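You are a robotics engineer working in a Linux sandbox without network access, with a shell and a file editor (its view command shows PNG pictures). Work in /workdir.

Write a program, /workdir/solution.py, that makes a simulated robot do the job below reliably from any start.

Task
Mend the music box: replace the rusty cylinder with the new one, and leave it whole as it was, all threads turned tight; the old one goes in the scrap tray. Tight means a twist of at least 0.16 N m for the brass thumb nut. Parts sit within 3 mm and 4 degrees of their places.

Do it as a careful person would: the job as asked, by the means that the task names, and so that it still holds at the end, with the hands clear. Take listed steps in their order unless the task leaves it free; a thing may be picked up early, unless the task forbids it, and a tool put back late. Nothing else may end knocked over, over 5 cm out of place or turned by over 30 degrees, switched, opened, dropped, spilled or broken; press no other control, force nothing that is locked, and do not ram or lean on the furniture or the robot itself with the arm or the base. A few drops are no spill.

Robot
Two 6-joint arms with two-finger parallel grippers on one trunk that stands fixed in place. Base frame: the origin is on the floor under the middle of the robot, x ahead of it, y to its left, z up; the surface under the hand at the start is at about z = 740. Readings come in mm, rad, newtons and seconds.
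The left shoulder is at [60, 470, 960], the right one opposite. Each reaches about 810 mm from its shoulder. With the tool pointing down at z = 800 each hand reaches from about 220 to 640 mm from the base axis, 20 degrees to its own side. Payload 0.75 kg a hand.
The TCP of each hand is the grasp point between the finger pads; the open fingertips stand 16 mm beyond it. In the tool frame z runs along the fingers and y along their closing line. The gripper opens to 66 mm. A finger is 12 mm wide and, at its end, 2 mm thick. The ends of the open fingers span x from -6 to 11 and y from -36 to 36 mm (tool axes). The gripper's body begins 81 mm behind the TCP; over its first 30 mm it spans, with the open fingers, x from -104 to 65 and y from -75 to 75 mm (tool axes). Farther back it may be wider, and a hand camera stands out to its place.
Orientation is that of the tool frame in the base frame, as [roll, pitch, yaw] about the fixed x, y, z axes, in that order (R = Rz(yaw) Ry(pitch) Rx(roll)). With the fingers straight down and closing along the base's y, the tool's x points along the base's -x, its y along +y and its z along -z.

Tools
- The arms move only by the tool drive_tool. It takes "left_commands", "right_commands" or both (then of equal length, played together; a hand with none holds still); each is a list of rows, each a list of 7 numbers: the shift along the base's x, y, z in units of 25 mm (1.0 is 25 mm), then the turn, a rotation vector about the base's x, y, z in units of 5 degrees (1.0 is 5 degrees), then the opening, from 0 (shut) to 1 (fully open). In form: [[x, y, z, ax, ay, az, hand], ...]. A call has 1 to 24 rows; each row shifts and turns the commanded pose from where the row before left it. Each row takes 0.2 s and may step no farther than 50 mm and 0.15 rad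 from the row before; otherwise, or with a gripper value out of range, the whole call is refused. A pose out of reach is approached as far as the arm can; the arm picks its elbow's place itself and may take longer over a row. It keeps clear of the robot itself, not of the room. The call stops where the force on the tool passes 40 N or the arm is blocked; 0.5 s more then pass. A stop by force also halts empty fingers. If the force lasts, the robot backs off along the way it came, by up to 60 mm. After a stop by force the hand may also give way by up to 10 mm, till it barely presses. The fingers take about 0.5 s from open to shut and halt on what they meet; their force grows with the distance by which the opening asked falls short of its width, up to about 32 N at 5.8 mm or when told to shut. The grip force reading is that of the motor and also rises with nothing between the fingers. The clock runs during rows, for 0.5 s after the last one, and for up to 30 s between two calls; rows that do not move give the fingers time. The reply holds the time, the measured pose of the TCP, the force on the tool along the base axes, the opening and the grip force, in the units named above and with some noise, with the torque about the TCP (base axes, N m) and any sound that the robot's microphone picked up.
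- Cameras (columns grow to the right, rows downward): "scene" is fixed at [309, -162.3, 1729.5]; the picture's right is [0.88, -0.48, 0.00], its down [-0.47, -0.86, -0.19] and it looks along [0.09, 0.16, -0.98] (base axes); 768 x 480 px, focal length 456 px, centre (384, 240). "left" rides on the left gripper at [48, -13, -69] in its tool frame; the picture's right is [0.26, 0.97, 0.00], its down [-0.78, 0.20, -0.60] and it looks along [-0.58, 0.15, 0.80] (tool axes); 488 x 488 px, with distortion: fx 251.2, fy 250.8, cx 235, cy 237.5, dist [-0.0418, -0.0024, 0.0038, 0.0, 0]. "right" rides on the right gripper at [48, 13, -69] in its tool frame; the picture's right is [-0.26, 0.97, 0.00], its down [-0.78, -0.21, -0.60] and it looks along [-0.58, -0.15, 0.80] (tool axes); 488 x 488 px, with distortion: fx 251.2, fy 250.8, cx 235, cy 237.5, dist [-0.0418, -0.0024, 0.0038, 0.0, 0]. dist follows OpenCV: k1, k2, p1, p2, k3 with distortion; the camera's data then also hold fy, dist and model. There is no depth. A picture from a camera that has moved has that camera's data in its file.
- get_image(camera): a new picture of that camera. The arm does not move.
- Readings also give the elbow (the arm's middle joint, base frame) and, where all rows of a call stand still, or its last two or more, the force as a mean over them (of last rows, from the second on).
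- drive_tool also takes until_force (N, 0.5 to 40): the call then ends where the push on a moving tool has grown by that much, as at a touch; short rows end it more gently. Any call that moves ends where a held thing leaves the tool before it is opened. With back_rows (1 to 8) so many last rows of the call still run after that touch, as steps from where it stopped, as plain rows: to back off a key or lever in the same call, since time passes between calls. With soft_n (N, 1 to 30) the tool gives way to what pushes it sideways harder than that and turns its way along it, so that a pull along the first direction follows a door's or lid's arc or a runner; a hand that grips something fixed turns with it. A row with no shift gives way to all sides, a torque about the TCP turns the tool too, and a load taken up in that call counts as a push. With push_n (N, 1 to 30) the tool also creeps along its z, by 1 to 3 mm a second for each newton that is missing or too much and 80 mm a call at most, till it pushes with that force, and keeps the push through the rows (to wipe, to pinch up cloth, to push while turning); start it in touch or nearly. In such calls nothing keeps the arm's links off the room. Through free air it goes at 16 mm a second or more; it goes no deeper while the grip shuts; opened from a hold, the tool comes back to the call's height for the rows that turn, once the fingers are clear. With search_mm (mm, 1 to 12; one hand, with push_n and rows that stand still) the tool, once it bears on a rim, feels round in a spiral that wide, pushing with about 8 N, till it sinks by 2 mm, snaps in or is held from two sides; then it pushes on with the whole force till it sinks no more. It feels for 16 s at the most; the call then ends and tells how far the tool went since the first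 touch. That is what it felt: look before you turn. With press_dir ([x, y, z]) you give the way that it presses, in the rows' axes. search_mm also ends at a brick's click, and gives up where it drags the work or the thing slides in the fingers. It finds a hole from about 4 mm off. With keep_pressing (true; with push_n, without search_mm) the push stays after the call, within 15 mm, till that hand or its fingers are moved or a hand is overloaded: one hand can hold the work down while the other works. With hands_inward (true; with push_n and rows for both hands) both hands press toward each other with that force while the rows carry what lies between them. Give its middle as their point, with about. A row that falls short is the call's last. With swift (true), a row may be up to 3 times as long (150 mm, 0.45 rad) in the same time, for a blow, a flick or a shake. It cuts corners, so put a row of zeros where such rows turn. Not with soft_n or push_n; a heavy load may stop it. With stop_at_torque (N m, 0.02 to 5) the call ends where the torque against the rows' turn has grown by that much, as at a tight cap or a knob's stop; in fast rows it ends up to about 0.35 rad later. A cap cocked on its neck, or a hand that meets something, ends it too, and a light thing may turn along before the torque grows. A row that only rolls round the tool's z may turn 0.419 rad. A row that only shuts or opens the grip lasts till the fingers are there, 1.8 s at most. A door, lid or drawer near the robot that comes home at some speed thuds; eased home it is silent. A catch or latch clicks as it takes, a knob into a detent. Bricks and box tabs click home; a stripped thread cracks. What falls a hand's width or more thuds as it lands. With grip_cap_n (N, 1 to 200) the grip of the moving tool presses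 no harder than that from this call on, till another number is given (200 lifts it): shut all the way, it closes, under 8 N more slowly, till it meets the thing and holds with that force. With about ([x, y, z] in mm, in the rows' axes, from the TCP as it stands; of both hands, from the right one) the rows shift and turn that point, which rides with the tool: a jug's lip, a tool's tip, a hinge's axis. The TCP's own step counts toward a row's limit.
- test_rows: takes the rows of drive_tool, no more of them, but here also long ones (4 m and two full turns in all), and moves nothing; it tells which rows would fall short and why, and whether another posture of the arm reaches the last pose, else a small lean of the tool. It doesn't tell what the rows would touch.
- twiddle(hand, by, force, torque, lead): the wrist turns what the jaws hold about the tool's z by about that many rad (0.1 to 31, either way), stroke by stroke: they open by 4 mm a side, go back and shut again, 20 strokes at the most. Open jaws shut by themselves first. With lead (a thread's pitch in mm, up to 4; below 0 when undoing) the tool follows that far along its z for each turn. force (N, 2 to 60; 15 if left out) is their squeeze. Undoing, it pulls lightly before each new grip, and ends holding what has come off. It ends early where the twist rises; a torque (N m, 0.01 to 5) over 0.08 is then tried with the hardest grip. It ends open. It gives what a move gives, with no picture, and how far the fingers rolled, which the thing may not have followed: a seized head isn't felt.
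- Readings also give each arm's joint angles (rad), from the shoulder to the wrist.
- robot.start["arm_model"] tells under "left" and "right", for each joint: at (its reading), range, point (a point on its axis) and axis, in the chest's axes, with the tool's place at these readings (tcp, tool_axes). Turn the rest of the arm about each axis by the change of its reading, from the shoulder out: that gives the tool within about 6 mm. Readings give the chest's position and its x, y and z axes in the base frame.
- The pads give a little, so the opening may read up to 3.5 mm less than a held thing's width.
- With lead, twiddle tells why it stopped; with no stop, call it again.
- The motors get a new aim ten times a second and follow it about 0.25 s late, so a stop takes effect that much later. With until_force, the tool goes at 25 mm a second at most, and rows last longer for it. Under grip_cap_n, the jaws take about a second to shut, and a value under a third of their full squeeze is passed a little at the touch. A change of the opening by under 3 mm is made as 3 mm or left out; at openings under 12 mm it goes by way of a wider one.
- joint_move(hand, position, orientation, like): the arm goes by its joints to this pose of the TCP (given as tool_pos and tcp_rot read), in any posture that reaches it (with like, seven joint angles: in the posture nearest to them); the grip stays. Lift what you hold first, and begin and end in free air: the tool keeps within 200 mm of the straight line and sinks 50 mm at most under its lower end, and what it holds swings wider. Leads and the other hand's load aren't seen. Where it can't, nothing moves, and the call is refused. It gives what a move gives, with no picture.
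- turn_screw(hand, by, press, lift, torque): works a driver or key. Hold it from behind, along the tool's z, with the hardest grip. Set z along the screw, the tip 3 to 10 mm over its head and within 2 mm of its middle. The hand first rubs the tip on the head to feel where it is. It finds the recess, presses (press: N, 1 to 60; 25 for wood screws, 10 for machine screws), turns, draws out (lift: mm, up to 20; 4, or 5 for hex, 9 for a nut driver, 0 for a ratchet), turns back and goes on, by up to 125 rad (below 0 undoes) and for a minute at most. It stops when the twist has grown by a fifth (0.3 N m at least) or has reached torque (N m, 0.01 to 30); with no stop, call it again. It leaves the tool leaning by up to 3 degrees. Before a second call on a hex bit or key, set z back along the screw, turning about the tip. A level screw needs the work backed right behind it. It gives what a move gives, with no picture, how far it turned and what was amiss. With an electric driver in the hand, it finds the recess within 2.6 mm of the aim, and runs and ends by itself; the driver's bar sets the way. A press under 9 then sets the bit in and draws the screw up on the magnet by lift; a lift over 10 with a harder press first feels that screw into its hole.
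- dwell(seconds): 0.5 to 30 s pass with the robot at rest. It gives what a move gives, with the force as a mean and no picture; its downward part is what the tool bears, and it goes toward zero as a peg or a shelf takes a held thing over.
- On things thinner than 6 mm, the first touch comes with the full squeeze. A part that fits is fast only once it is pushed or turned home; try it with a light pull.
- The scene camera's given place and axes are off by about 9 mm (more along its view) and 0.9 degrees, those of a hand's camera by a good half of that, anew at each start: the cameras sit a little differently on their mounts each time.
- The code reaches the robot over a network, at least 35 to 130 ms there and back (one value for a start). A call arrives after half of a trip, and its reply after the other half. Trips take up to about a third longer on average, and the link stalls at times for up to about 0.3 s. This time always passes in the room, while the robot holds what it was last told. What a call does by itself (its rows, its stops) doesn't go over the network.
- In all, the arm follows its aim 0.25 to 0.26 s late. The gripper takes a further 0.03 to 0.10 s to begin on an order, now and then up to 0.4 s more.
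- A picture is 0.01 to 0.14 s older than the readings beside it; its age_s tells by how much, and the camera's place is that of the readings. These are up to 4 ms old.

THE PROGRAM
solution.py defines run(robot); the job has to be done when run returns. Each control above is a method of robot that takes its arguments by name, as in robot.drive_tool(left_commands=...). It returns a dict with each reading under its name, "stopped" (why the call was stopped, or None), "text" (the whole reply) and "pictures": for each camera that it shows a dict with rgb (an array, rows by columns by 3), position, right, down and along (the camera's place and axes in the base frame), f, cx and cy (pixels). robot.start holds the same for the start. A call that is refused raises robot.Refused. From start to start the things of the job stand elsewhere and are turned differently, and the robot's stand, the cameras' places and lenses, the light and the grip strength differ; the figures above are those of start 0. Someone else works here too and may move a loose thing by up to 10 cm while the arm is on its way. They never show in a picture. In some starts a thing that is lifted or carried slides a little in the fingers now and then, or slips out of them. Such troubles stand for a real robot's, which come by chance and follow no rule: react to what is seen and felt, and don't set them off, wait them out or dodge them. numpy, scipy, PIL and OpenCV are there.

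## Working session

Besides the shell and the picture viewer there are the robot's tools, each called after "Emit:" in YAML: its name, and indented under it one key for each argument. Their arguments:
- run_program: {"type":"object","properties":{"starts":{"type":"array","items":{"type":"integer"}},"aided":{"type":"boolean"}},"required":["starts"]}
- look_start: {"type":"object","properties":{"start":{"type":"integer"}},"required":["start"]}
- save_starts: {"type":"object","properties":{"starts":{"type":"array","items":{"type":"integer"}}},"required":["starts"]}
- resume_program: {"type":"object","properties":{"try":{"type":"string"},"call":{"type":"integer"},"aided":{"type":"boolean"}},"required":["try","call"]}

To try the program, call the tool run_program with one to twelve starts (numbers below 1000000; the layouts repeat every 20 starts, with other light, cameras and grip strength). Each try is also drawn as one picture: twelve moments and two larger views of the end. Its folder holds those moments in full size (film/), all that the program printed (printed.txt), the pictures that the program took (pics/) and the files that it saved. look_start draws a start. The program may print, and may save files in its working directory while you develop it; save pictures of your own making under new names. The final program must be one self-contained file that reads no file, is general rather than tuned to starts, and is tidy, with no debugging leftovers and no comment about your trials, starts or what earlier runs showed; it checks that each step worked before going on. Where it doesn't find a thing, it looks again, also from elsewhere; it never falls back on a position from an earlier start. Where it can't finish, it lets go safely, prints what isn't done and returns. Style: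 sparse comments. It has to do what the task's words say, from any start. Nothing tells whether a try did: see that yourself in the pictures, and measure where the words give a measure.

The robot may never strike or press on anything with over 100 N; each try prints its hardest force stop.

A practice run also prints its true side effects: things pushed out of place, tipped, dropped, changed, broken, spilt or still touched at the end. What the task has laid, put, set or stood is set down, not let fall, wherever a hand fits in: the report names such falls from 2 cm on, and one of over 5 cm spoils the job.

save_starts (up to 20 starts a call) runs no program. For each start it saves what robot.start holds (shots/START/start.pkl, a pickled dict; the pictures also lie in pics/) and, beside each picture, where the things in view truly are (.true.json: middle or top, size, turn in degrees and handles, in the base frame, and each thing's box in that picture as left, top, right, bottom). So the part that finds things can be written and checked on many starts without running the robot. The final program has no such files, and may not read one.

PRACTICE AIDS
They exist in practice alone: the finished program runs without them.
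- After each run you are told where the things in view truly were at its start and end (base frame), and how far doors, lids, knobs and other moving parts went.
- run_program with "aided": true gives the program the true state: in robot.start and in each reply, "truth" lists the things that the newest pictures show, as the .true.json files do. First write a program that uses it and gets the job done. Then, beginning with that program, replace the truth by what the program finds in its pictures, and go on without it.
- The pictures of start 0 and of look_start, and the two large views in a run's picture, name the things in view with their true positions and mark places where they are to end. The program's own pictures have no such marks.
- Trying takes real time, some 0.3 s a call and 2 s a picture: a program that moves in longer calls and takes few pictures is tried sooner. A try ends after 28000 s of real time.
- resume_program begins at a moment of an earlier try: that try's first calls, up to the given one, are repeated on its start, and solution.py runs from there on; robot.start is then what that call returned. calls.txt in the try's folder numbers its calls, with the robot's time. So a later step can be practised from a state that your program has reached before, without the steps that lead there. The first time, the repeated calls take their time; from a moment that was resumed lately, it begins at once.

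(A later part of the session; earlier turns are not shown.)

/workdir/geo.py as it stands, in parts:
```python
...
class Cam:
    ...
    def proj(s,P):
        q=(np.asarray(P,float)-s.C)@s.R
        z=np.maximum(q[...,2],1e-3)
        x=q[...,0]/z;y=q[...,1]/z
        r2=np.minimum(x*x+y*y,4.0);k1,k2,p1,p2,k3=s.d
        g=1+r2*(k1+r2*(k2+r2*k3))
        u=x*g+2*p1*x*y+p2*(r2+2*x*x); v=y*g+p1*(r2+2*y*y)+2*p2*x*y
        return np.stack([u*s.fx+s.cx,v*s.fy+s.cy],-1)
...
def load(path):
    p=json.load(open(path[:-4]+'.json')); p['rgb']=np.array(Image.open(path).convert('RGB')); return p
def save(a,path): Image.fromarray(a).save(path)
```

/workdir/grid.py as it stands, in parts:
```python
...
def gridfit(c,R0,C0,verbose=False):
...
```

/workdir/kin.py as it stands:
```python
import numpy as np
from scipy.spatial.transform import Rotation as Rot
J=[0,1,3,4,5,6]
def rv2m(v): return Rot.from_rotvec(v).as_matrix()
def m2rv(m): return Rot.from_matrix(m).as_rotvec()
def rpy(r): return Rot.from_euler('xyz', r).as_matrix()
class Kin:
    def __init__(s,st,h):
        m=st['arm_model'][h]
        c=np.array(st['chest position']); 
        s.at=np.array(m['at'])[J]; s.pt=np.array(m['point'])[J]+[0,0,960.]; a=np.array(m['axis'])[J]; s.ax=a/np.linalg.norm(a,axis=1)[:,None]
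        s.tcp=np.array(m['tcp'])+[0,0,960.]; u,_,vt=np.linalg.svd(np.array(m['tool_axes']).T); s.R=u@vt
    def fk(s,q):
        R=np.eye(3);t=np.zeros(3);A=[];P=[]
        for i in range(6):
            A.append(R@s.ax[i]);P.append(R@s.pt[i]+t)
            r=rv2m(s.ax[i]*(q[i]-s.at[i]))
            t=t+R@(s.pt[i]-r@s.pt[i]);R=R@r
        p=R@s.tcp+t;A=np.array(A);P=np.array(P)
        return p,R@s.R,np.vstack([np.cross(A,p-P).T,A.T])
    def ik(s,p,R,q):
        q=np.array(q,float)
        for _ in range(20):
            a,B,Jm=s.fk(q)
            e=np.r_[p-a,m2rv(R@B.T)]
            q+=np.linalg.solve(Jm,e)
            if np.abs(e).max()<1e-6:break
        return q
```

```bash
cd /workdir
cat > an1.py <<'EOF'
from grid import *
from kin import *
import sys
np.set_printoptions(precision=1,suppress=True,linewidth=200)
for i in sys.argv[1:]:
  st,log=pickle.load(open(f'runs/004_start{i}/log.pkl','rb'))
  t=[x for x in st['truth'] if 'board' in x['name']][0]
  Rb=rv2m([0,0,np.radians(t['yaw']+90)]); b=np.array(t['centre'][:2]+[0])
  for L in log:
    h=L['h'];c=Cam(L['pic']); g=gridfit(c,Rb.T@c.R,Rb.T@(c.C-b))
    R=rpy(L['rd'][h+'_tcp_rot']); m=(c.C-L['rd'][h+'_tool_pos'])@R
    if g is None: print('None');continue
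    d=g['C']-Rb.T@(c.C-b)+[0,10,0]; d[:2]=(d[:2]+10)%20-10
    print(h[0],L['cmd'].round().astype(int),np.array(L['rd'][h+'_joint angles'])[J],L['rd'][h+'_opening'],m,'err',np.degrees(m2rv(g['R']@c.R.T@Rb)),d,g['n'],f"{g['frac']:.2f} {g['rms']:.2f}")
EOF
python3 an1.py 1
```

```text
l [337 405 960] [ 0.2 -0.2  2.1  0.   1.2  0.2] 65.9 [ 47.2 -12.9 -70.2] err [-4.1 -1.1  6.4] [-1.2 -5.2  1.8] 3558 0.98 0.23
l [337 405 810] [0.2 0.1 2.3 0.  0.7 0.2] 65.9 [ 47.1 -12.8 -70. ] err [-2.7 -1.5  8.3] [-0.8 -4.6  1.3] 4932 0.95 0.31
l [337 405 810] [ 0.2  0.1  2.3  0.   0.7 -1.2] 65.9 [ 47.6 -12.1 -69.7] err [-2.8 -1.5  8.4] [ 8.7 -0.7 -1.2] 4998 0.88 0.26
l [337 405 810] [0.2 0.1 2.4 0.  0.7 0.2] 65.9 [ 47.4 -12.9 -70.2] err [-2.7 -1.5  8.3] [-0.5 -4.6  1.2] 4881 0.93 0.30
l [337 405 810] [ 0.2  0.1  2.4 -0.   0.7  1.7] 65.9 [ 47.8 -13.1 -69.8] err [-2.7 -1.3  8.3] [5.4 4.6 4.2] 3594 0.90 0.29
l [337 405 810] [0.2 0.1 2.4 0.  0.7 0.2] 65.9 [ 47.4 -13.1 -69.9] err [-2.7 -1.5  8.3] [-0.7 -4.4  1.4] 4895 0.94 0.31
l [337 405 810] [0.2 0.1 2.4 0.  0.7 0.2] 45.9 [ 47.3 -12.9 -70.1] err [-2.7 -1.5  8.3] [-0.8 -4.7  1.3] 4610 0.95 0.31
l [337 405 810] [0.2 0.1 2.4 0.  0.7 0.2] 25.9 [ 47.4 -12.9 -70. ] err [-2.7 -1.4  8.3] [-0.6 -4.6  1.4] 4293 0.95 0.32
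l [337 405 810] [0.2 0.1 2.4 0.  0.7 0.2] 12.9 [ 47.1 -12.9 -70. ] err [-2.7 -1.5  8.3] [-0.8 -4.8  1.4] 4092 0.96 0.33
l [337 405 810] [0.2 0.1 2.4 0.  0.7 0.2] 0.0 [ 47.3 -12.8 -70. ] err [-2.7 -1.4  8.3] [-0.8 -4.7  1.4] 4278 0.95 0.33
l [337 405 810] [0.2 0.1 2.4 0.  0.7 0.2] 65.9 [ 47.3 -13.1 -70. ] err [-2.7 -1.5  8.3] [-0.8 -4.5  1.3] 4795 0.93 0.31
l [337 405 960] [ 0.2 -0.2  2.1  0.   1.2  0.2] 65.9 [ 47.  -12.9 -70.1] err [-4.2 -1.1  6.6] [-1.3 -5.   2. ] 3642 0.98 0.23
l [330 100 930] [0.9 0.4 1.5 0.  1.3 0.9] 65.9 [ 47.2 -13.  -70. ] err [-3.4  1.6  6.2] [-0.8 -4.8  3.4] 3683 0.96 0.25
l [430 120 930] [ 0.8  0.6  1.2 -0.   1.4  1.3] 65.9 [ 47.5 -13.  -70. ] err [-3.8  1.   5.8] [ 2.8 -1.2  4.5] 2594 0.96 0.21
l [430 200 930] [ 0.6  0.4  1.5  0.   1.3 -0.2] 65.9 [ 47.3 -12.5 -70.2] err [-4.   0.4  6.3] [-6.3 -2.6  0.3] 3936 0.97 0.23
l [300   0 930] [ 1.1  0.7  1.  -0.   1.5  2.7] 65.9 [ 48.2 -13.1 -70.2] err [-3.1  1.6  5.6] [1.5 3.5 2.5] 2091 0.96 0.25
l [380 300 930] [ 0.5  0.1  1.9  0.   1.2 -1.1] 65.9 [ 47.6 -12.2 -70.1] err [-4.1 -0.2  6.8] [ 9.4  0.2 -2.1] 4990 0.98 0.22
l [ 330  300 1000] [ 0.6 -0.1  1.9  0.   1.4  0.6] 65.9 [ 47.4 -12.9 -70.3] err [-3.9  0.2  6. ] [-2.  -7.   2.9] 3552 0.98 0.25
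r [307 -45 960] [1.  0.5 1.2 0.  1.4 1. ] 65.9 [ 47.4  13.  -69.3] err [-1.7  0.2  1. ] [ 9.5 -3.  -7.2] 3062 0.97 0.27
r [307 -45 830] [1.  0.6 1.4 0.  1.1 1. ] 65.9 [ 47.5  13.1 -68.9] err [-1.7  0.1  1. ] [ 9.6 -3.7 -6.7] 3818 0.95 0.32
r [307 -45 830] [ 1.   0.6  1.4  0.   1.1 -0.4] 65.9 [ 47.1  12.2 -69.1] err [-0.9  0.3  1. ] [ 3.5  0.9 -5.7] 3774 0.92 0.31
r [307 -45 830] [ 1.   0.6  1.4 -0.   1.1  1. ] 65.9 [ 47.3  13.2 -69.2] err [-1.7  0.2  1. ] [ 9.6 -3.9 -6.9] 3794 0.94 0.32
r [307 -45 830] [ 1.1  0.6  1.4 -0.   1.1  2.4] 65.9 [ 48.2  13.2 -69.1] err [-1.9  0.8  1. ] [ 5.8  9.1 -7.8] 3152 0.97 0.29
r [307 -45 830] [ 1.   0.6  1.4 -0.   1.1  1. ] 65.9 [ 47.7  13.  -69.1] err [-1.8  0.1  1. ] [ 9.8 -3.6 -6.8] 3811 0.94 0.32
r [307 -45 830] [ 1.   0.6  1.4 -0.   1.1  1. ] 45.9 [ 47.5  13.2 -69.3] err [-1.8  0.2  1. ] [ 9.8 -3.7 -7. ] 3756 0.93 0.31
r [307 -45 830] [ 1.   0.6  1.4 -0.   1.1  1. ] 25.9 [ 47.8  13.  -69.2] err [-1.8  0.2  1. ] [-9.8 -3.5 -6.8] 3753 0.93 0.31
r [307 -45 830] [ 1.   0.6  1.4 -0.   1.1  1. ] 12.9 [ 47.7  13.2 -69.2] err [-1.8  0.2  1. ] [-9.9 -3.9 -6.8] 3583 0.92 0.31
r [307 -45 830] [ 1.   0.6  1.4 -0.   1.1  1. ] 0.0 [ 47.2  13.  -69.3] err [-1.8  0.3  1. ] [-10.   -3.8  -6.9] 3519 0.91 0.32
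r [307 -45 830] [ 1.   0.6  1.4 -0.   1.1  1. ] 65.9 [ 47.5  12.9 -69.1] err [-1.7  0.2  1. ] [ 9.7 -3.7 -6.7] 3794 0.93 0.33
r [307 -45 960] [ 1.   0.5  1.2 -0.   1.4  1. ] 65.9 [ 47.3  12.9 -69.1] err [-1.8  0.2  1.1] [ 9.5 -2.6 -7.3] 3277 0.97 0.27
r [ 330 -100  930] [ 0.9  0.4  1.5 -0.   1.3  0.9] 65.9 [ 47.6  12.8 -69.2] err [-1.6  0.4  1.1] [ 9.4 -3.3 -6.9] 3618 0.96 0.26
r [ 430 -120  930] [0.8 0.6 1.2 0.  1.4 0.2] 65.9 [ 47.   12.7 -69.3] err [-1.1  0.5  1.1] [ 7.2  0.5 -5.9] 2154 0.93 0.28
r [ 430 -200  930] [ 0.6  0.4  1.5 -0.   1.3  1.5] 65.9 [ 47.9  13.2 -69. ] err [-1.5  1.2  1.1] [ 7.5 -6.9 -6.8] 2811 0.96 0.24
r [300   0 930] [ 1.1  0.7  1.  -0.   1.5  2.7] 65.9 [ 48.6  13.2 -68.9] err [-1.9  0.8  1. ] [ 4.6  9.  -7.6] 1924 0.96 0.25
r [ 380 -300  930] [ 0.5  0.1  1.9  0.   1.2 -1.1] 65.9 [ 47.6  12.3 -69.1] err [-0.2  1.   1. ] [ 0.5  3.5 -5.7] 3259 0.97 0.25
r [ 330 -300 1000] [ 0.6 -0.1  1.9  0.   1.4  0.5] 65.9 [ 47.6  12.9 -69.2] err [-1.2  0.7  1.1] [ 8.  -0.7 -6.3] 2194 0.97 0.25
```

```bash
cd /workdir; cat > an2.py <<'EOF'
from grid import *
from kin import *
from scipy.optimize import least_squares
import sys
np.set_printoptions(precision=2,suppress=True,linewidth=200)
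MOUNT={'left':(np.array([47.5,-12.8,-70.]),np.array([[0.255,0.967,0],[-0.776,0.205,-0.596],[-0.577,0.152,0.803]]).T),
'right':(np.array([47.5,12.8,-69.2]),np.array([[-0.256,0.967,0.001],[-0.776,-0.205,-0.596],[-0.576,-0.154,0.803]]).T)}
for h in MOUNT:
    u,_,vt=np.linalg.svd(MOUNT[h][1]); MOUNT[h]=(MOUNT[h][0],u@vt)
OUT={}
for i in sys.argv[1:]:
  st,log=pickle.load(open(f'runs/004_start{i}/log.pkl','rb'))
  t=[x for x in st['truth'] if 'board' in x['name']][0]
  Rb=rv2m([0,0,np.radians(t['yaw']+90)]); b=np.array(t['centre'][:2]+[0])+Rb@[0,10,0]
  for h in ('left','right'):
    k=Kin(st,h); D=[]; mp,mR=MOUNT[h]
    for L in log:
        if L['h']!=h: continue
        c=Cam(L['pic']); g=gridfit(c,Rb.T@c.R,Rb.T@(c.C-b))
        if g is None or g['frac']<.8: continue
        R=c.R@mR.T; q=k.ik(c.C-R@mp,R,np.array(L['rd'][h+'_joint angles'])[J])
        D.append((q,g['C'],g['R'],L))
    def pred(x,q):
        p,R,Jm=k.fk(q)
        tau=Jm[2]/400
        p,R,_=k.fk(q+x[:6]+np.r_[0,x[18]*tau[1],x[19]*tau[2],0,0,0])
        Bw=rv2m(x[9:12]); R=Bw@R; p=Bw@(p-k.pt[1])+k.pt[1]+x[6:9]
        return Rb.T@(p+R@(mp+x[12:15])-b),Rb.T@R@rv2m(x[15:18])@mR
    sd=np.r_[.02,.02,.02,.06,.06,.06,5,5,3,.003,.003,.01,4,4,4,.007,.007,.007,.02,.02]
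    def res(x,wrap=True,wp=1):
        r=[]
        for q,C,R,_ in D:
            c,Rr=pred(x,q); d=C-c; d[:2]=(d[:2]+10)%20-10
            r.append(np.r_[d/.3*wp,m2rv(R@Rr.T)/.001])
        return np.r_[np.ravel(r),x/sd]
    x=least_squares(res,np.zeros(20),x_scale=sd,args=(True,0)).x
    x=least_squares(res,x,x_scale=sd,loss='soft_l1').x
    r=res(x)[:-20].reshape(-1,6)*[.3,.3,.3,.0573,.0573,.0573]
    print(i,h[0],len(D),'dq',np.degrees(x[:6]).round(1),'base',x[6:9].round(1),np.degrees(x[9:12]).round(1),'mount',x[12:15].round(1),np.degrees(x[15:18]).round(1),'sag',np.degrees(x[18:]).round(1),'rms',r.std(0),'max',np.abs(r[:,:3]).max().round(1))
    OUT[i,h]=(mp+x[12:15],rv2m(x[15:18])@mR,[d[3] for d in D])
pickle.dump(OUT,open('cal.pkl','wb'))
EOF
python3 an2.py 0 1 2 9 11 17
```

```text
0 l 18 dq [ 0.9 -0.4  0.2 -2.3 -1.  -0.7] base [ 8.6  9.3 -1. ] [ 0.1 -0.  -0.2] mount [10.3  4.3  1.4] [-0.1 -0.5 -0. ] sag [-0.1  0.2] rms [2.13 1.76 0.34 0.06 0.05 0.02] max 8.2
0 r 18 dq [ 0.3  0.2  0.3 -2.4 -0.3 -0.1] base [-24.8   4.5  -1.4] [-0.1 -0.5  0.1] mount [-7.3  0.5  3.5] [ 0.2  0.4 -0. ] sag [-0.2  0.3] rms [0.17 0.21 0.13 0.05 0.03 0.02] max 0.4
1 l 18 dq [-1.1  0.6  0.3  4.  -2.1  3.7] base [-6.5  3.4 -0.9] [-0.3 -0.6  0.2] mount [ 0.1 -1.8 -2.5] [-0.1 -0.2 -0. ] sag [ 0.1 -0.1] rms [0.66 0.38 0.2  0.07 0.15 0.04] max 2.7
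1 r 18 dq [ 0.1  0.2  0.4  0.2  1.2 -1. ] base [ 6.4 -1.3 -2.6] [ 0.  -0.3  0. ] mount [-6.5  1.8  3.1] [ 0.3 -0.4 -0. ] sag [ 0.1 -0. ] rms [0.21 0.29 0.18 0.04 0.06 0.02] max 0.8
2 l 18 dq [-1.4 -0.2  0.   4.   1.1 -1.1] base [-0.4  0.8 -1.7] [-0.3  0.1  0.2] mount [-3.3  0.6 -1.5] [-0.2 -0.8  0. ] sag [-0.1  0.1] rms [0.19 0.3  0.12 0.05 0.03 0.03] max 0.9
2 r 18 dq [ 0.2  0.6 -0.1  0.6 -0.2 -1.9] base [ 3.9 -4.   1.5] [ 0.1 -0.2  0. ] mount [-2.5  2.7 -5.3] [ 0.2  0.1 -0. ] sag [ 0.1 -0. ] rms [0.27 0.3  0.12 0.05 0.05 0.02] max 1.0
9 l 18 dq [ 0.5 -0.4  0.2 -1.   0.3  1.4] base [3.5 0.5 0.3] [-0.   0.1 -0.1] mount [ 3.4 -2.4 -6.8] [ 0.2  0.4 -0. ] sag [-0.1  0.2] rms [0.3  0.37 0.12 0.05 0.05 0.03] max 1.1
9 r 18 dq [-0.4  0.  -0.   1.2 -0.9  0.4] base [-5.2  0.4  1.4] [ 0.1  0.1 -0.1] mount [-6.7 -2.5 -3.1] [0.2 0.1 0. ] sag [0.2 0.1] rms [0.33 0.37 0.25 0.05 0.07 0.02] max 0.9
11 l 18 dq [ 0.7 -0.4  0.1 -4.6 -1.7 -2. ] base [10.5 -6.4  0.1] [ 0.3  0.1 -0.2] mount [ 3.  -1.7  5.9] [0.1 0.3 0. ] sag [-0.3  0.4] rms [0.26 0.33 0.17 0.06 0.05 0.02] max 0.9
11 r 18 dq [ 1.   0.1 -0.2 -2.2 -1.3 -0.1] base [17.9  0.4 -0.2] [-0.1  0.1  0.2] mount [ 5.1  1.9 -0.4] [-0.1 -0.5 -0. ] sag [0.1 0.2] rms [0.24 0.2  0.16 0.03 0.04 0.02] max 0.5
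17 l 18 dq [ 0.6  0.1 -0.4 -1.5  0.8  2.1] base [ 5.   1.5 -0.4] [-0.   0.3 -0.1] mount [-4.7 -0.4  0.1] [-0.4  0.1 -0. ] sag [ 0. -0.] rms [0.45 0.27 0.21 0.1  0.11 0.04] max 0.9
17 r 18 dq [-0.5 -0.  -0.4  0.4  2.1  0.4] base [0.5 2.2 1. ] [-0.   0.4 -0.1] mount [1.6 4.2 2.4] [-0.3  0.4 -0. ] sag [0.  0.3] rms [0.19 0.71 0.24 0.04 0.04 0.02] max 1.3
```

```bash
cd /workdir
python3 -c "
from geo import *
O=pickle.load(open('cal.pkl','rb'))
rows=[]
for key in [('2','left'),('2','right')]:
  p,R,L=O[key]; row=[]
  for l in (L[5],L[7],L[9]):
    pic=dict(l['pic']); pic['position']=p; pic['right'],pic['down'],pic['along']=R.T
    c=Cam(pic); op=l['rd'][key[1]+'_opening']/2
    a=(255*(c.rgb/255)**0.5).astype(np.uint8); S=2
    a=cv2.resize(a,None,fx=S,fy=S,interpolation=cv2.INTER_CUBIC)
    for P in [(6,op,16),(-6,op,16),(6,-op,16),(-6,-op,16),(0,0,0)]:
        u=(c.proj(P)+.5)*S-.5; cv2.circle(a,tuple(u.round().astype(int)),3,(255,0,0),-1)
    row.append(a[260:760,180:800])
  rows.append(np.concatenate(row,1))
save(np.concatenate(rows,0),'v/m.png')
"
```

```text
(no output)
```

View /workdir/v/m.png

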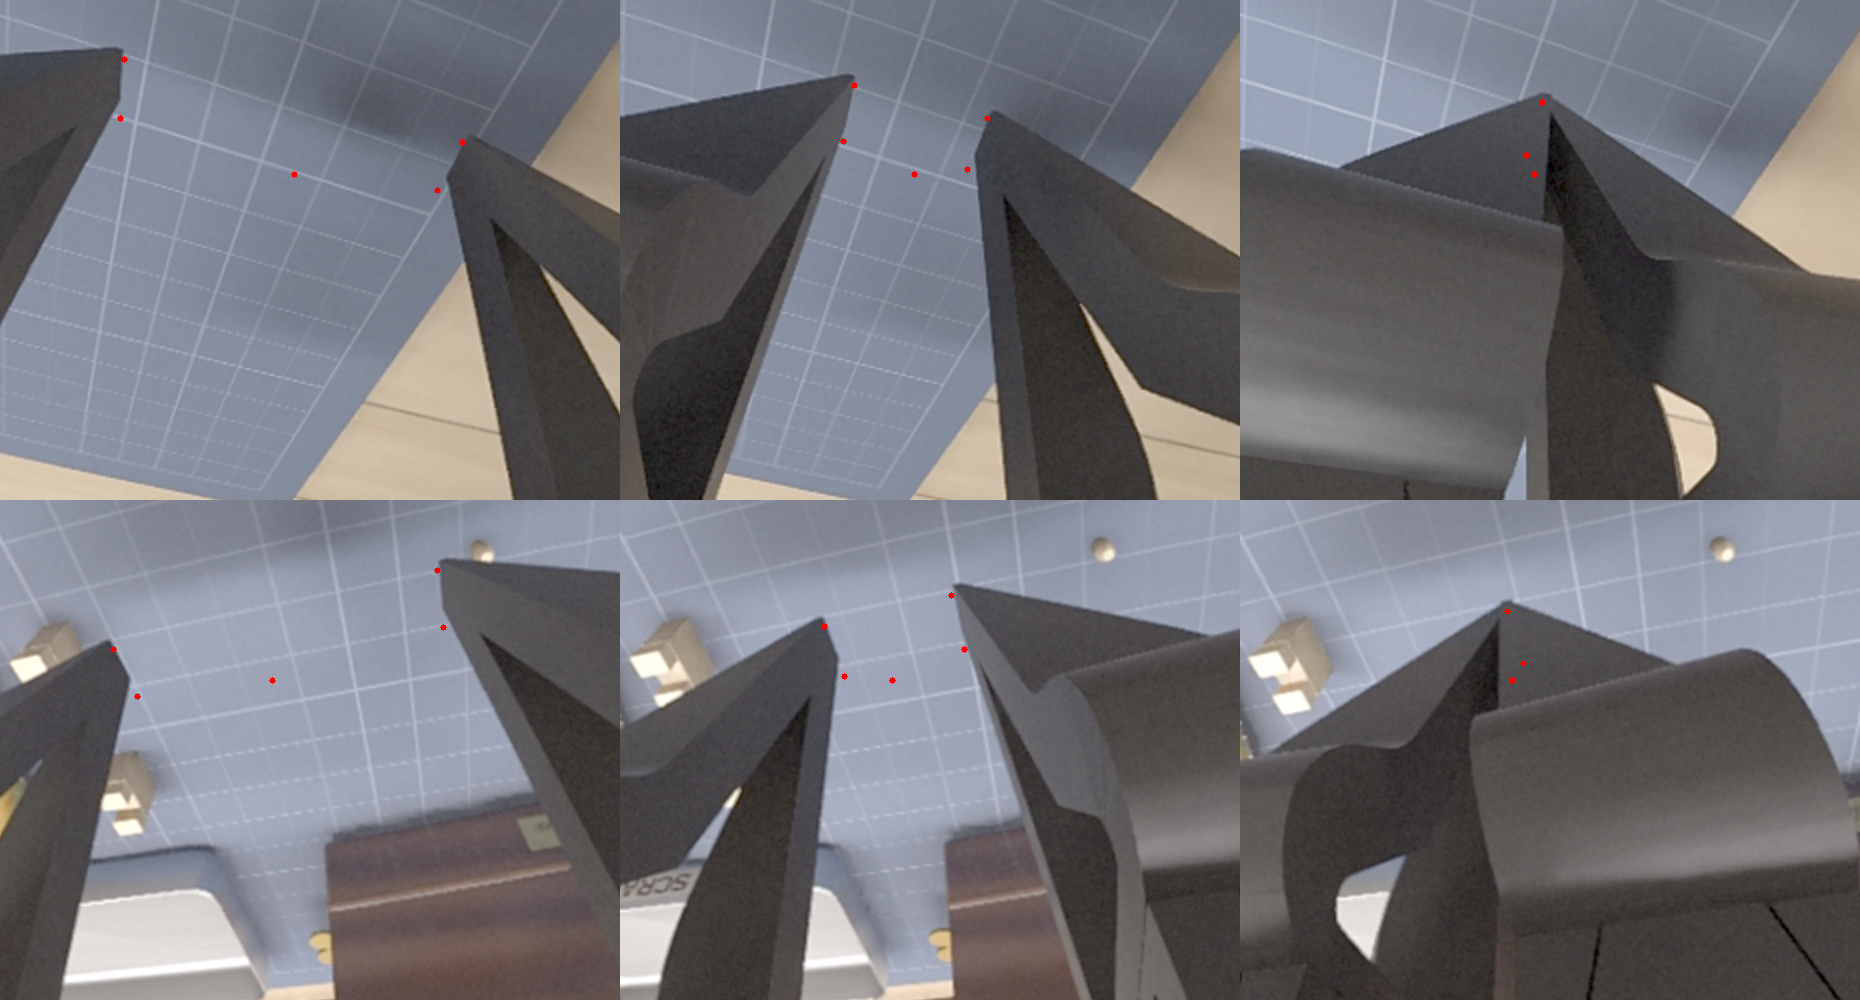

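```bash
cd /workdir; cat > an3.py <<'EOF'
from geo import *
from kin import *
from scipy.optimize import least_squares
from scipy.ndimage import map_coordinates
np.set_printoptions(precision=2,suppress=True,linewidth=200)
O=pickle.load(open('cal.pkl','rb'))
keys=[k for k in O if k not in [('0','left')]]
def mk(l,p,R):
    pic=dict(l['pic']); pic['position']=p; pic['right'],pic['down'],pic['along']=R.T
    return Cam(pic)
# params: B z, C x at 16, C x at -20, A x16,y16, A x-5,y-5, y0 offsets, dz per opening
def lines(m,op,s):
    dz=m[8]*(66-op)/40; dx=m[9]*(66-op)/40
    L=[((m[1]+1.5,0,m[0]),(m[3]-1.5,0,m[0]+m[10]),8),((m[1]+(m[2]-m[1])*.08,0,13),(m[2],0,-20),24),((m[3]+(m[5]-m[3])*.1,m[4]+(m[6]-m[4])*.1,14),(m[5],m[6],-5),20)]
    out=[]
    for a,b,n in L:
        P=np.linspace(a,b,n)+[dx,op/2+m[7],dz]; P[:,1]*=s
        out.append(P)
    return out
m=np.array([16,-2,-4,8,2,13,12,0,0,0,0.])
X={k:np.zeros(6) for k in keys}
def cam(k,x,l): return mk(l,O[k][0]+x[:3],rv2m(x[3:])@O[k][1])
for it,rng in enumerate([14,8,4,3]):
    obs=[]
    for k in keys:
        for l in O[k][2][1:9]:
            op=l['rd'][k[1]+'_opening']
            if op<40 and op>30 or op<20: continue
            c=cam(k,X[k],l); g=cv2.GaussianBlur(c.rgb.astype(np.float32).mean(2),(0,0),.8)
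            for s in (1,-1):
                near=(s==-1)==(k[1]=='left')
                if op<30 and near: continue
                cen=c.proj(np.array([3,s*(op/2+2),4]))
                for j,P in enumerate(lines(m,op,s)):
                    uv=c.proj(P); t=uv[-1]-uv[0]; t/=np.linalg.norm(t); n=np.array([-t[1],t[0]])
                    if n@(uv.mean(0)-cen)<0: n=-n
                    d=np.arange(-rng,rng+.01,.25); S=uv[:,None]+d[None,:,None]*n
                    pr=map_coordinates(g,[S[...,1],S[...,0]],order=1); gr=np.gradient(pr,axis=1)
                    gr=cv2.GaussianBlur(gr,(0,0),sigmaX=2,sigmaY=.01)
                    i=gr.argmax(1); ok=(gr.max(1)>2)&(i>0)&(i<len(d)-1)
                    if ok.sum()>3: obs.append((k,op,s,j,ok,S[np.arange(len(P)),i][ok],n,l))
    cams={k:cam(k,np.zeros(6),O[k][2][0]) for k in keys}
    def res(v,full=False):
        mm=v[:11]; r=[]
        for i,k in enumerate(keys):
            x=v[11+6*i:17+6*i]; cams[k].C=O[k][0]+x[:3]; cams[k].R=rv2m(x[3:])@O[k][1]
        for k,op,s,j,ok,S,n,l in obs:
            r.append((cams[k].proj(lines(mm,op,s)[j][ok])-S)@n)
        if full: return r
        xs=v[11:].reshape(-1,6)
        return np.r_[np.concatenate(r)*.3,(xs/[.5,.5,4,.002,.002,.005]).ravel(),(mm[0]-16)*10]
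    v=least_squares(res,np.r_[m,np.ravel([X[k] for k in keys])],loss='soft_l1',f_scale=.2,max_nfev=12,x_scale='jac').x
    m=v[:11]; X={k:v[11+6*i:17+6*i] for i,k in enumerate(keys)}
    print(m,np.median(np.abs(np.concatenate(res(v,True)))))
for k in keys: print(k,X[k][:3],np.degrees(X[k][3:]),O[k][0]+X[k][:3])
r=res(v,True)
for op in (66,46,26):
  for near in (0,1):
    print(op,near,[np.median(np.concatenate([a for a,o in zip(r,obs) if abs(o[1]-op)<3 and o[3]==j and ((o[2]==-1)==(o[0][1]=='left'))==near] or [[0]])).round(2) for j in range(3)])
pickle.dump({k:(O[k][0]+X[k][:3],rv2m(X[k][3:])@O[k][1]) for k in keys},open('cal2.pkl','wb'))
EOF
time python3 an3.py
```

```text
[16.01 -1.87 -7.15  8.22  2.08 12.64 10.42  0.03 -0.35  0.24  0.1 ] 0.47030806454381535
[ 16.35  -3.76 -10.02   8.12  -3.44  12.79   4.02   1.4    0.98  -0.09  -0.02] 0.24933121480615966
[ 16.    -4.51 -10.69   7.46  -4.19  12.13   4.     1.9    1.99  -0.55  -0.02] 0.2638457726882945
[ 16.    -4.33 -10.51   7.61  -4.24  12.23   4.16   1.78   1.87  -0.5    0.02] 0.25647567833110235
('0', 'right') [-0.01 -0.78 -2.9 ] [-0.71 -0.02 -0.03] [ 40.23  12.51 -68.61]
('1', 'left') [ 0.04  0.99 -3.37] [ 1.17  0.01 -0.58] [ 47.63 -13.64 -75.88]
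('1', 'right') [ 0.11 -0.65 -1.44] [-0.84 -0.01  0.36] [ 41.15  13.91 -67.52]
('2', 'left') [ 0.04  0.88 -4.12] [ 0.83  0.   -0.09] [ 44.26 -11.36 -75.66]
('2', 'right') [ 0.23 -1.73 -5.51] [-1.05  0.01 -0.23] [ 45.25  13.81 -79.98]
('9', 'left') [-0.11  0.67 -6.44] [0.69 0.01 0.06] [ 50.78 -14.51 -83.23]
('9', 'right') [ 1.38 -0.28 -5.19] [-0.59  0.    0.4 ] [ 42.23  10.07 -77.49]
('11', 'left') [-0.05  0.83 -6.49] [ 1.13  0.   -0.41] [ 50.42 -13.71 -70.56]
('11', 'right') [-0.05 -0.35 -5.78] [-0.67  0.    0.52] [ 52.58  14.39 -75.42]
('17', 'left') [-0.1   0.94 -4.65] [ 1.08 -0.01 -0.4 ] [ 42.67 -12.27 -74.57]
('17', 'right') [-0.27 -0.84 -6.83] [-0.85 -0.01  0.  ] [ 48.78  16.18 -73.59]
66 0 [np.float64(0.02), np.float64(-0.02), np.float64(-0.23)]
66 1 [np.float64(-0.0), np.float64(0.03), np.float64(0.01)]
46 0 [np.float64(-0.02), np.float64(0.24), np.float64(0.01)]
46 1 [np.float64(-1.43), np.float64(-0.16), np.float64(-0.32)]
26 0 [np.float64(-0.66), np.float64(0.33), np.float64(0.27)]
26 1 [np.float64(0.0), np.float64(0.0), np.float64(0.0)]
real	1m14.352s
user	1m20.410s
sys	0m0.172s
```

```bash
cd /workdir; python3 - <<'EOF'
s=open('an3.py').read()
s=s.replace("def lines(m,op,s):\n","def lines(mm,op,s,near):\n    m=mm[11:] if near else mm[:11]\n")
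s=s.replace("m=np.array([16,-2,-4,8,2,13,12,0,0,0,0.])","m0=np.array([16,-2,-7,8,2,13,10,0,0,0,0.]*2);m=m0.copy()")
s=s.replace("lines(m,op,s))","lines(m,op,s,near))").replace("lines(mm,op,s)[j]","lines(mm,op,s,(s==-1)==(k[1]=='left'))[j]")
s=s.replace("v[:11]","v[:22]").replace("v[11+6*i:17+6*i]","v[22+6*i:28+6*i]").replace("v[11:].resh","v[22:].resh")
s=s.replace("[.5,.5,4,.002,.002,.005]","[.2,.2,2,.0005,.0005,.003]").replace("(mm[0]-16)*10]","(mm-m0)*([10,.1,.1,.1,.1,.1,.1,.3,.3,.3,1]*2)]")
s=s.replace("O[k][2][1:9]","O[k][2][4:9]").replace("print(m,","print(m.reshape(2,-1),").replace("[14,8,4,3]","[14,6,3]")
open('an3.py','w').write(s)
EOF
time python3 an3.py
```

```text
[[16.01 -2.75 -9.92  8.03 -1.48 12.32  7.61  0.61 -0.31  0.3   0.09]
 [16.01 -3.02 -5.54  8.26 -1.02 12.56  8.02  0.57 -2.23  1.19  0.53]] 0.234883102088143
[[ 16.    -2.92 -10.15   8.11  -2.22  12.39   7.15   0.68  -0.23   0.29   0.11]
 [ 16.01  -3.07  -5.68   8.28  -1.29  12.57   7.94   0.62  -1.88   1.02   0.26]] 0.23364456653390384
[[ 16.01  -3.69 -10.92   8.23  -5.01  12.44   4.53   1.36   0.89   0.     0.13]
 [ 16.    -3.43  -6.28   8.49  -3.27  12.7    6.2    0.83   1.73  -0.24  -0.02]] 0.2168515029998532
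('0', 'right') [ 0.06 -0.17 -1.01] [ 0.    0.   -0.27] [ 40.29  13.12 -66.73]
('1', 'left') [-0.01 -0.23 -1.07] [ 0.   -0.   -0.34] [ 47.58 -14.86 -73.58]
('1', 'right') [0.18 0.01 0.49] [-0.    0.    0.06] [ 41.22  14.57 -65.59]
('2', 'left') [ 0.05 -0.02 -2.1 ] [-0.    0.    0.12] [ 44.27 -12.25 -73.64]
('2', 'right') [ 0.14 -0.32 -3.12] [ 0.    0.   -0.27] [ 45.16  15.22 -77.59]
('9', 'left') [-0.12  0.09 -4.28] [-0.   -0.    0.38] [ 50.77 -15.09 -81.07]
('9', 'right') [ 1.49  0.13 -3.32] [-0.    0.    0.01] [ 42.34  10.48 -75.62]
('11', 'left') [-0.04 -0.06 -4.45] [ 0.   -0.   -0.03] [ 50.43 -14.59 -68.52]
('11', 'right') [-0.04 -0.14 -3.72] [ 0.   -0.    0.04] [ 52.59  14.6  -73.35]
('17', 'left') [-0.06 -0.22 -2.63] [ 0.   -0.   -0.14] [ 42.72 -13.43 -72.55]
('17', 'right') [-0.26 -0.03 -4.82] [ 0.   -0.   -0.19] [ 48.79  17.   -71.58]
66 0 [np.float64(0.11), np.float64(-0.03), np.float64(-0.06)]
66 1 [np.float64(0.05), np.float64(-0.01), np.float64(-0.02)]
46 0 [np.float64(-0.17), np.float64(0.08), np.float64(0.0)]
46 1 [np.float64(-0.72), np.float64(0.55), np.float64(-0.02)]
26 0 [np.float64(-0.69), np.float64(0.28), np.float64(0.16)]
26 1 [np.float64(0.0), np.float64(0.0), np.float64(0.0)]
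real	0m32.135s
user	0m34.673s
sys	0m0.132s
```

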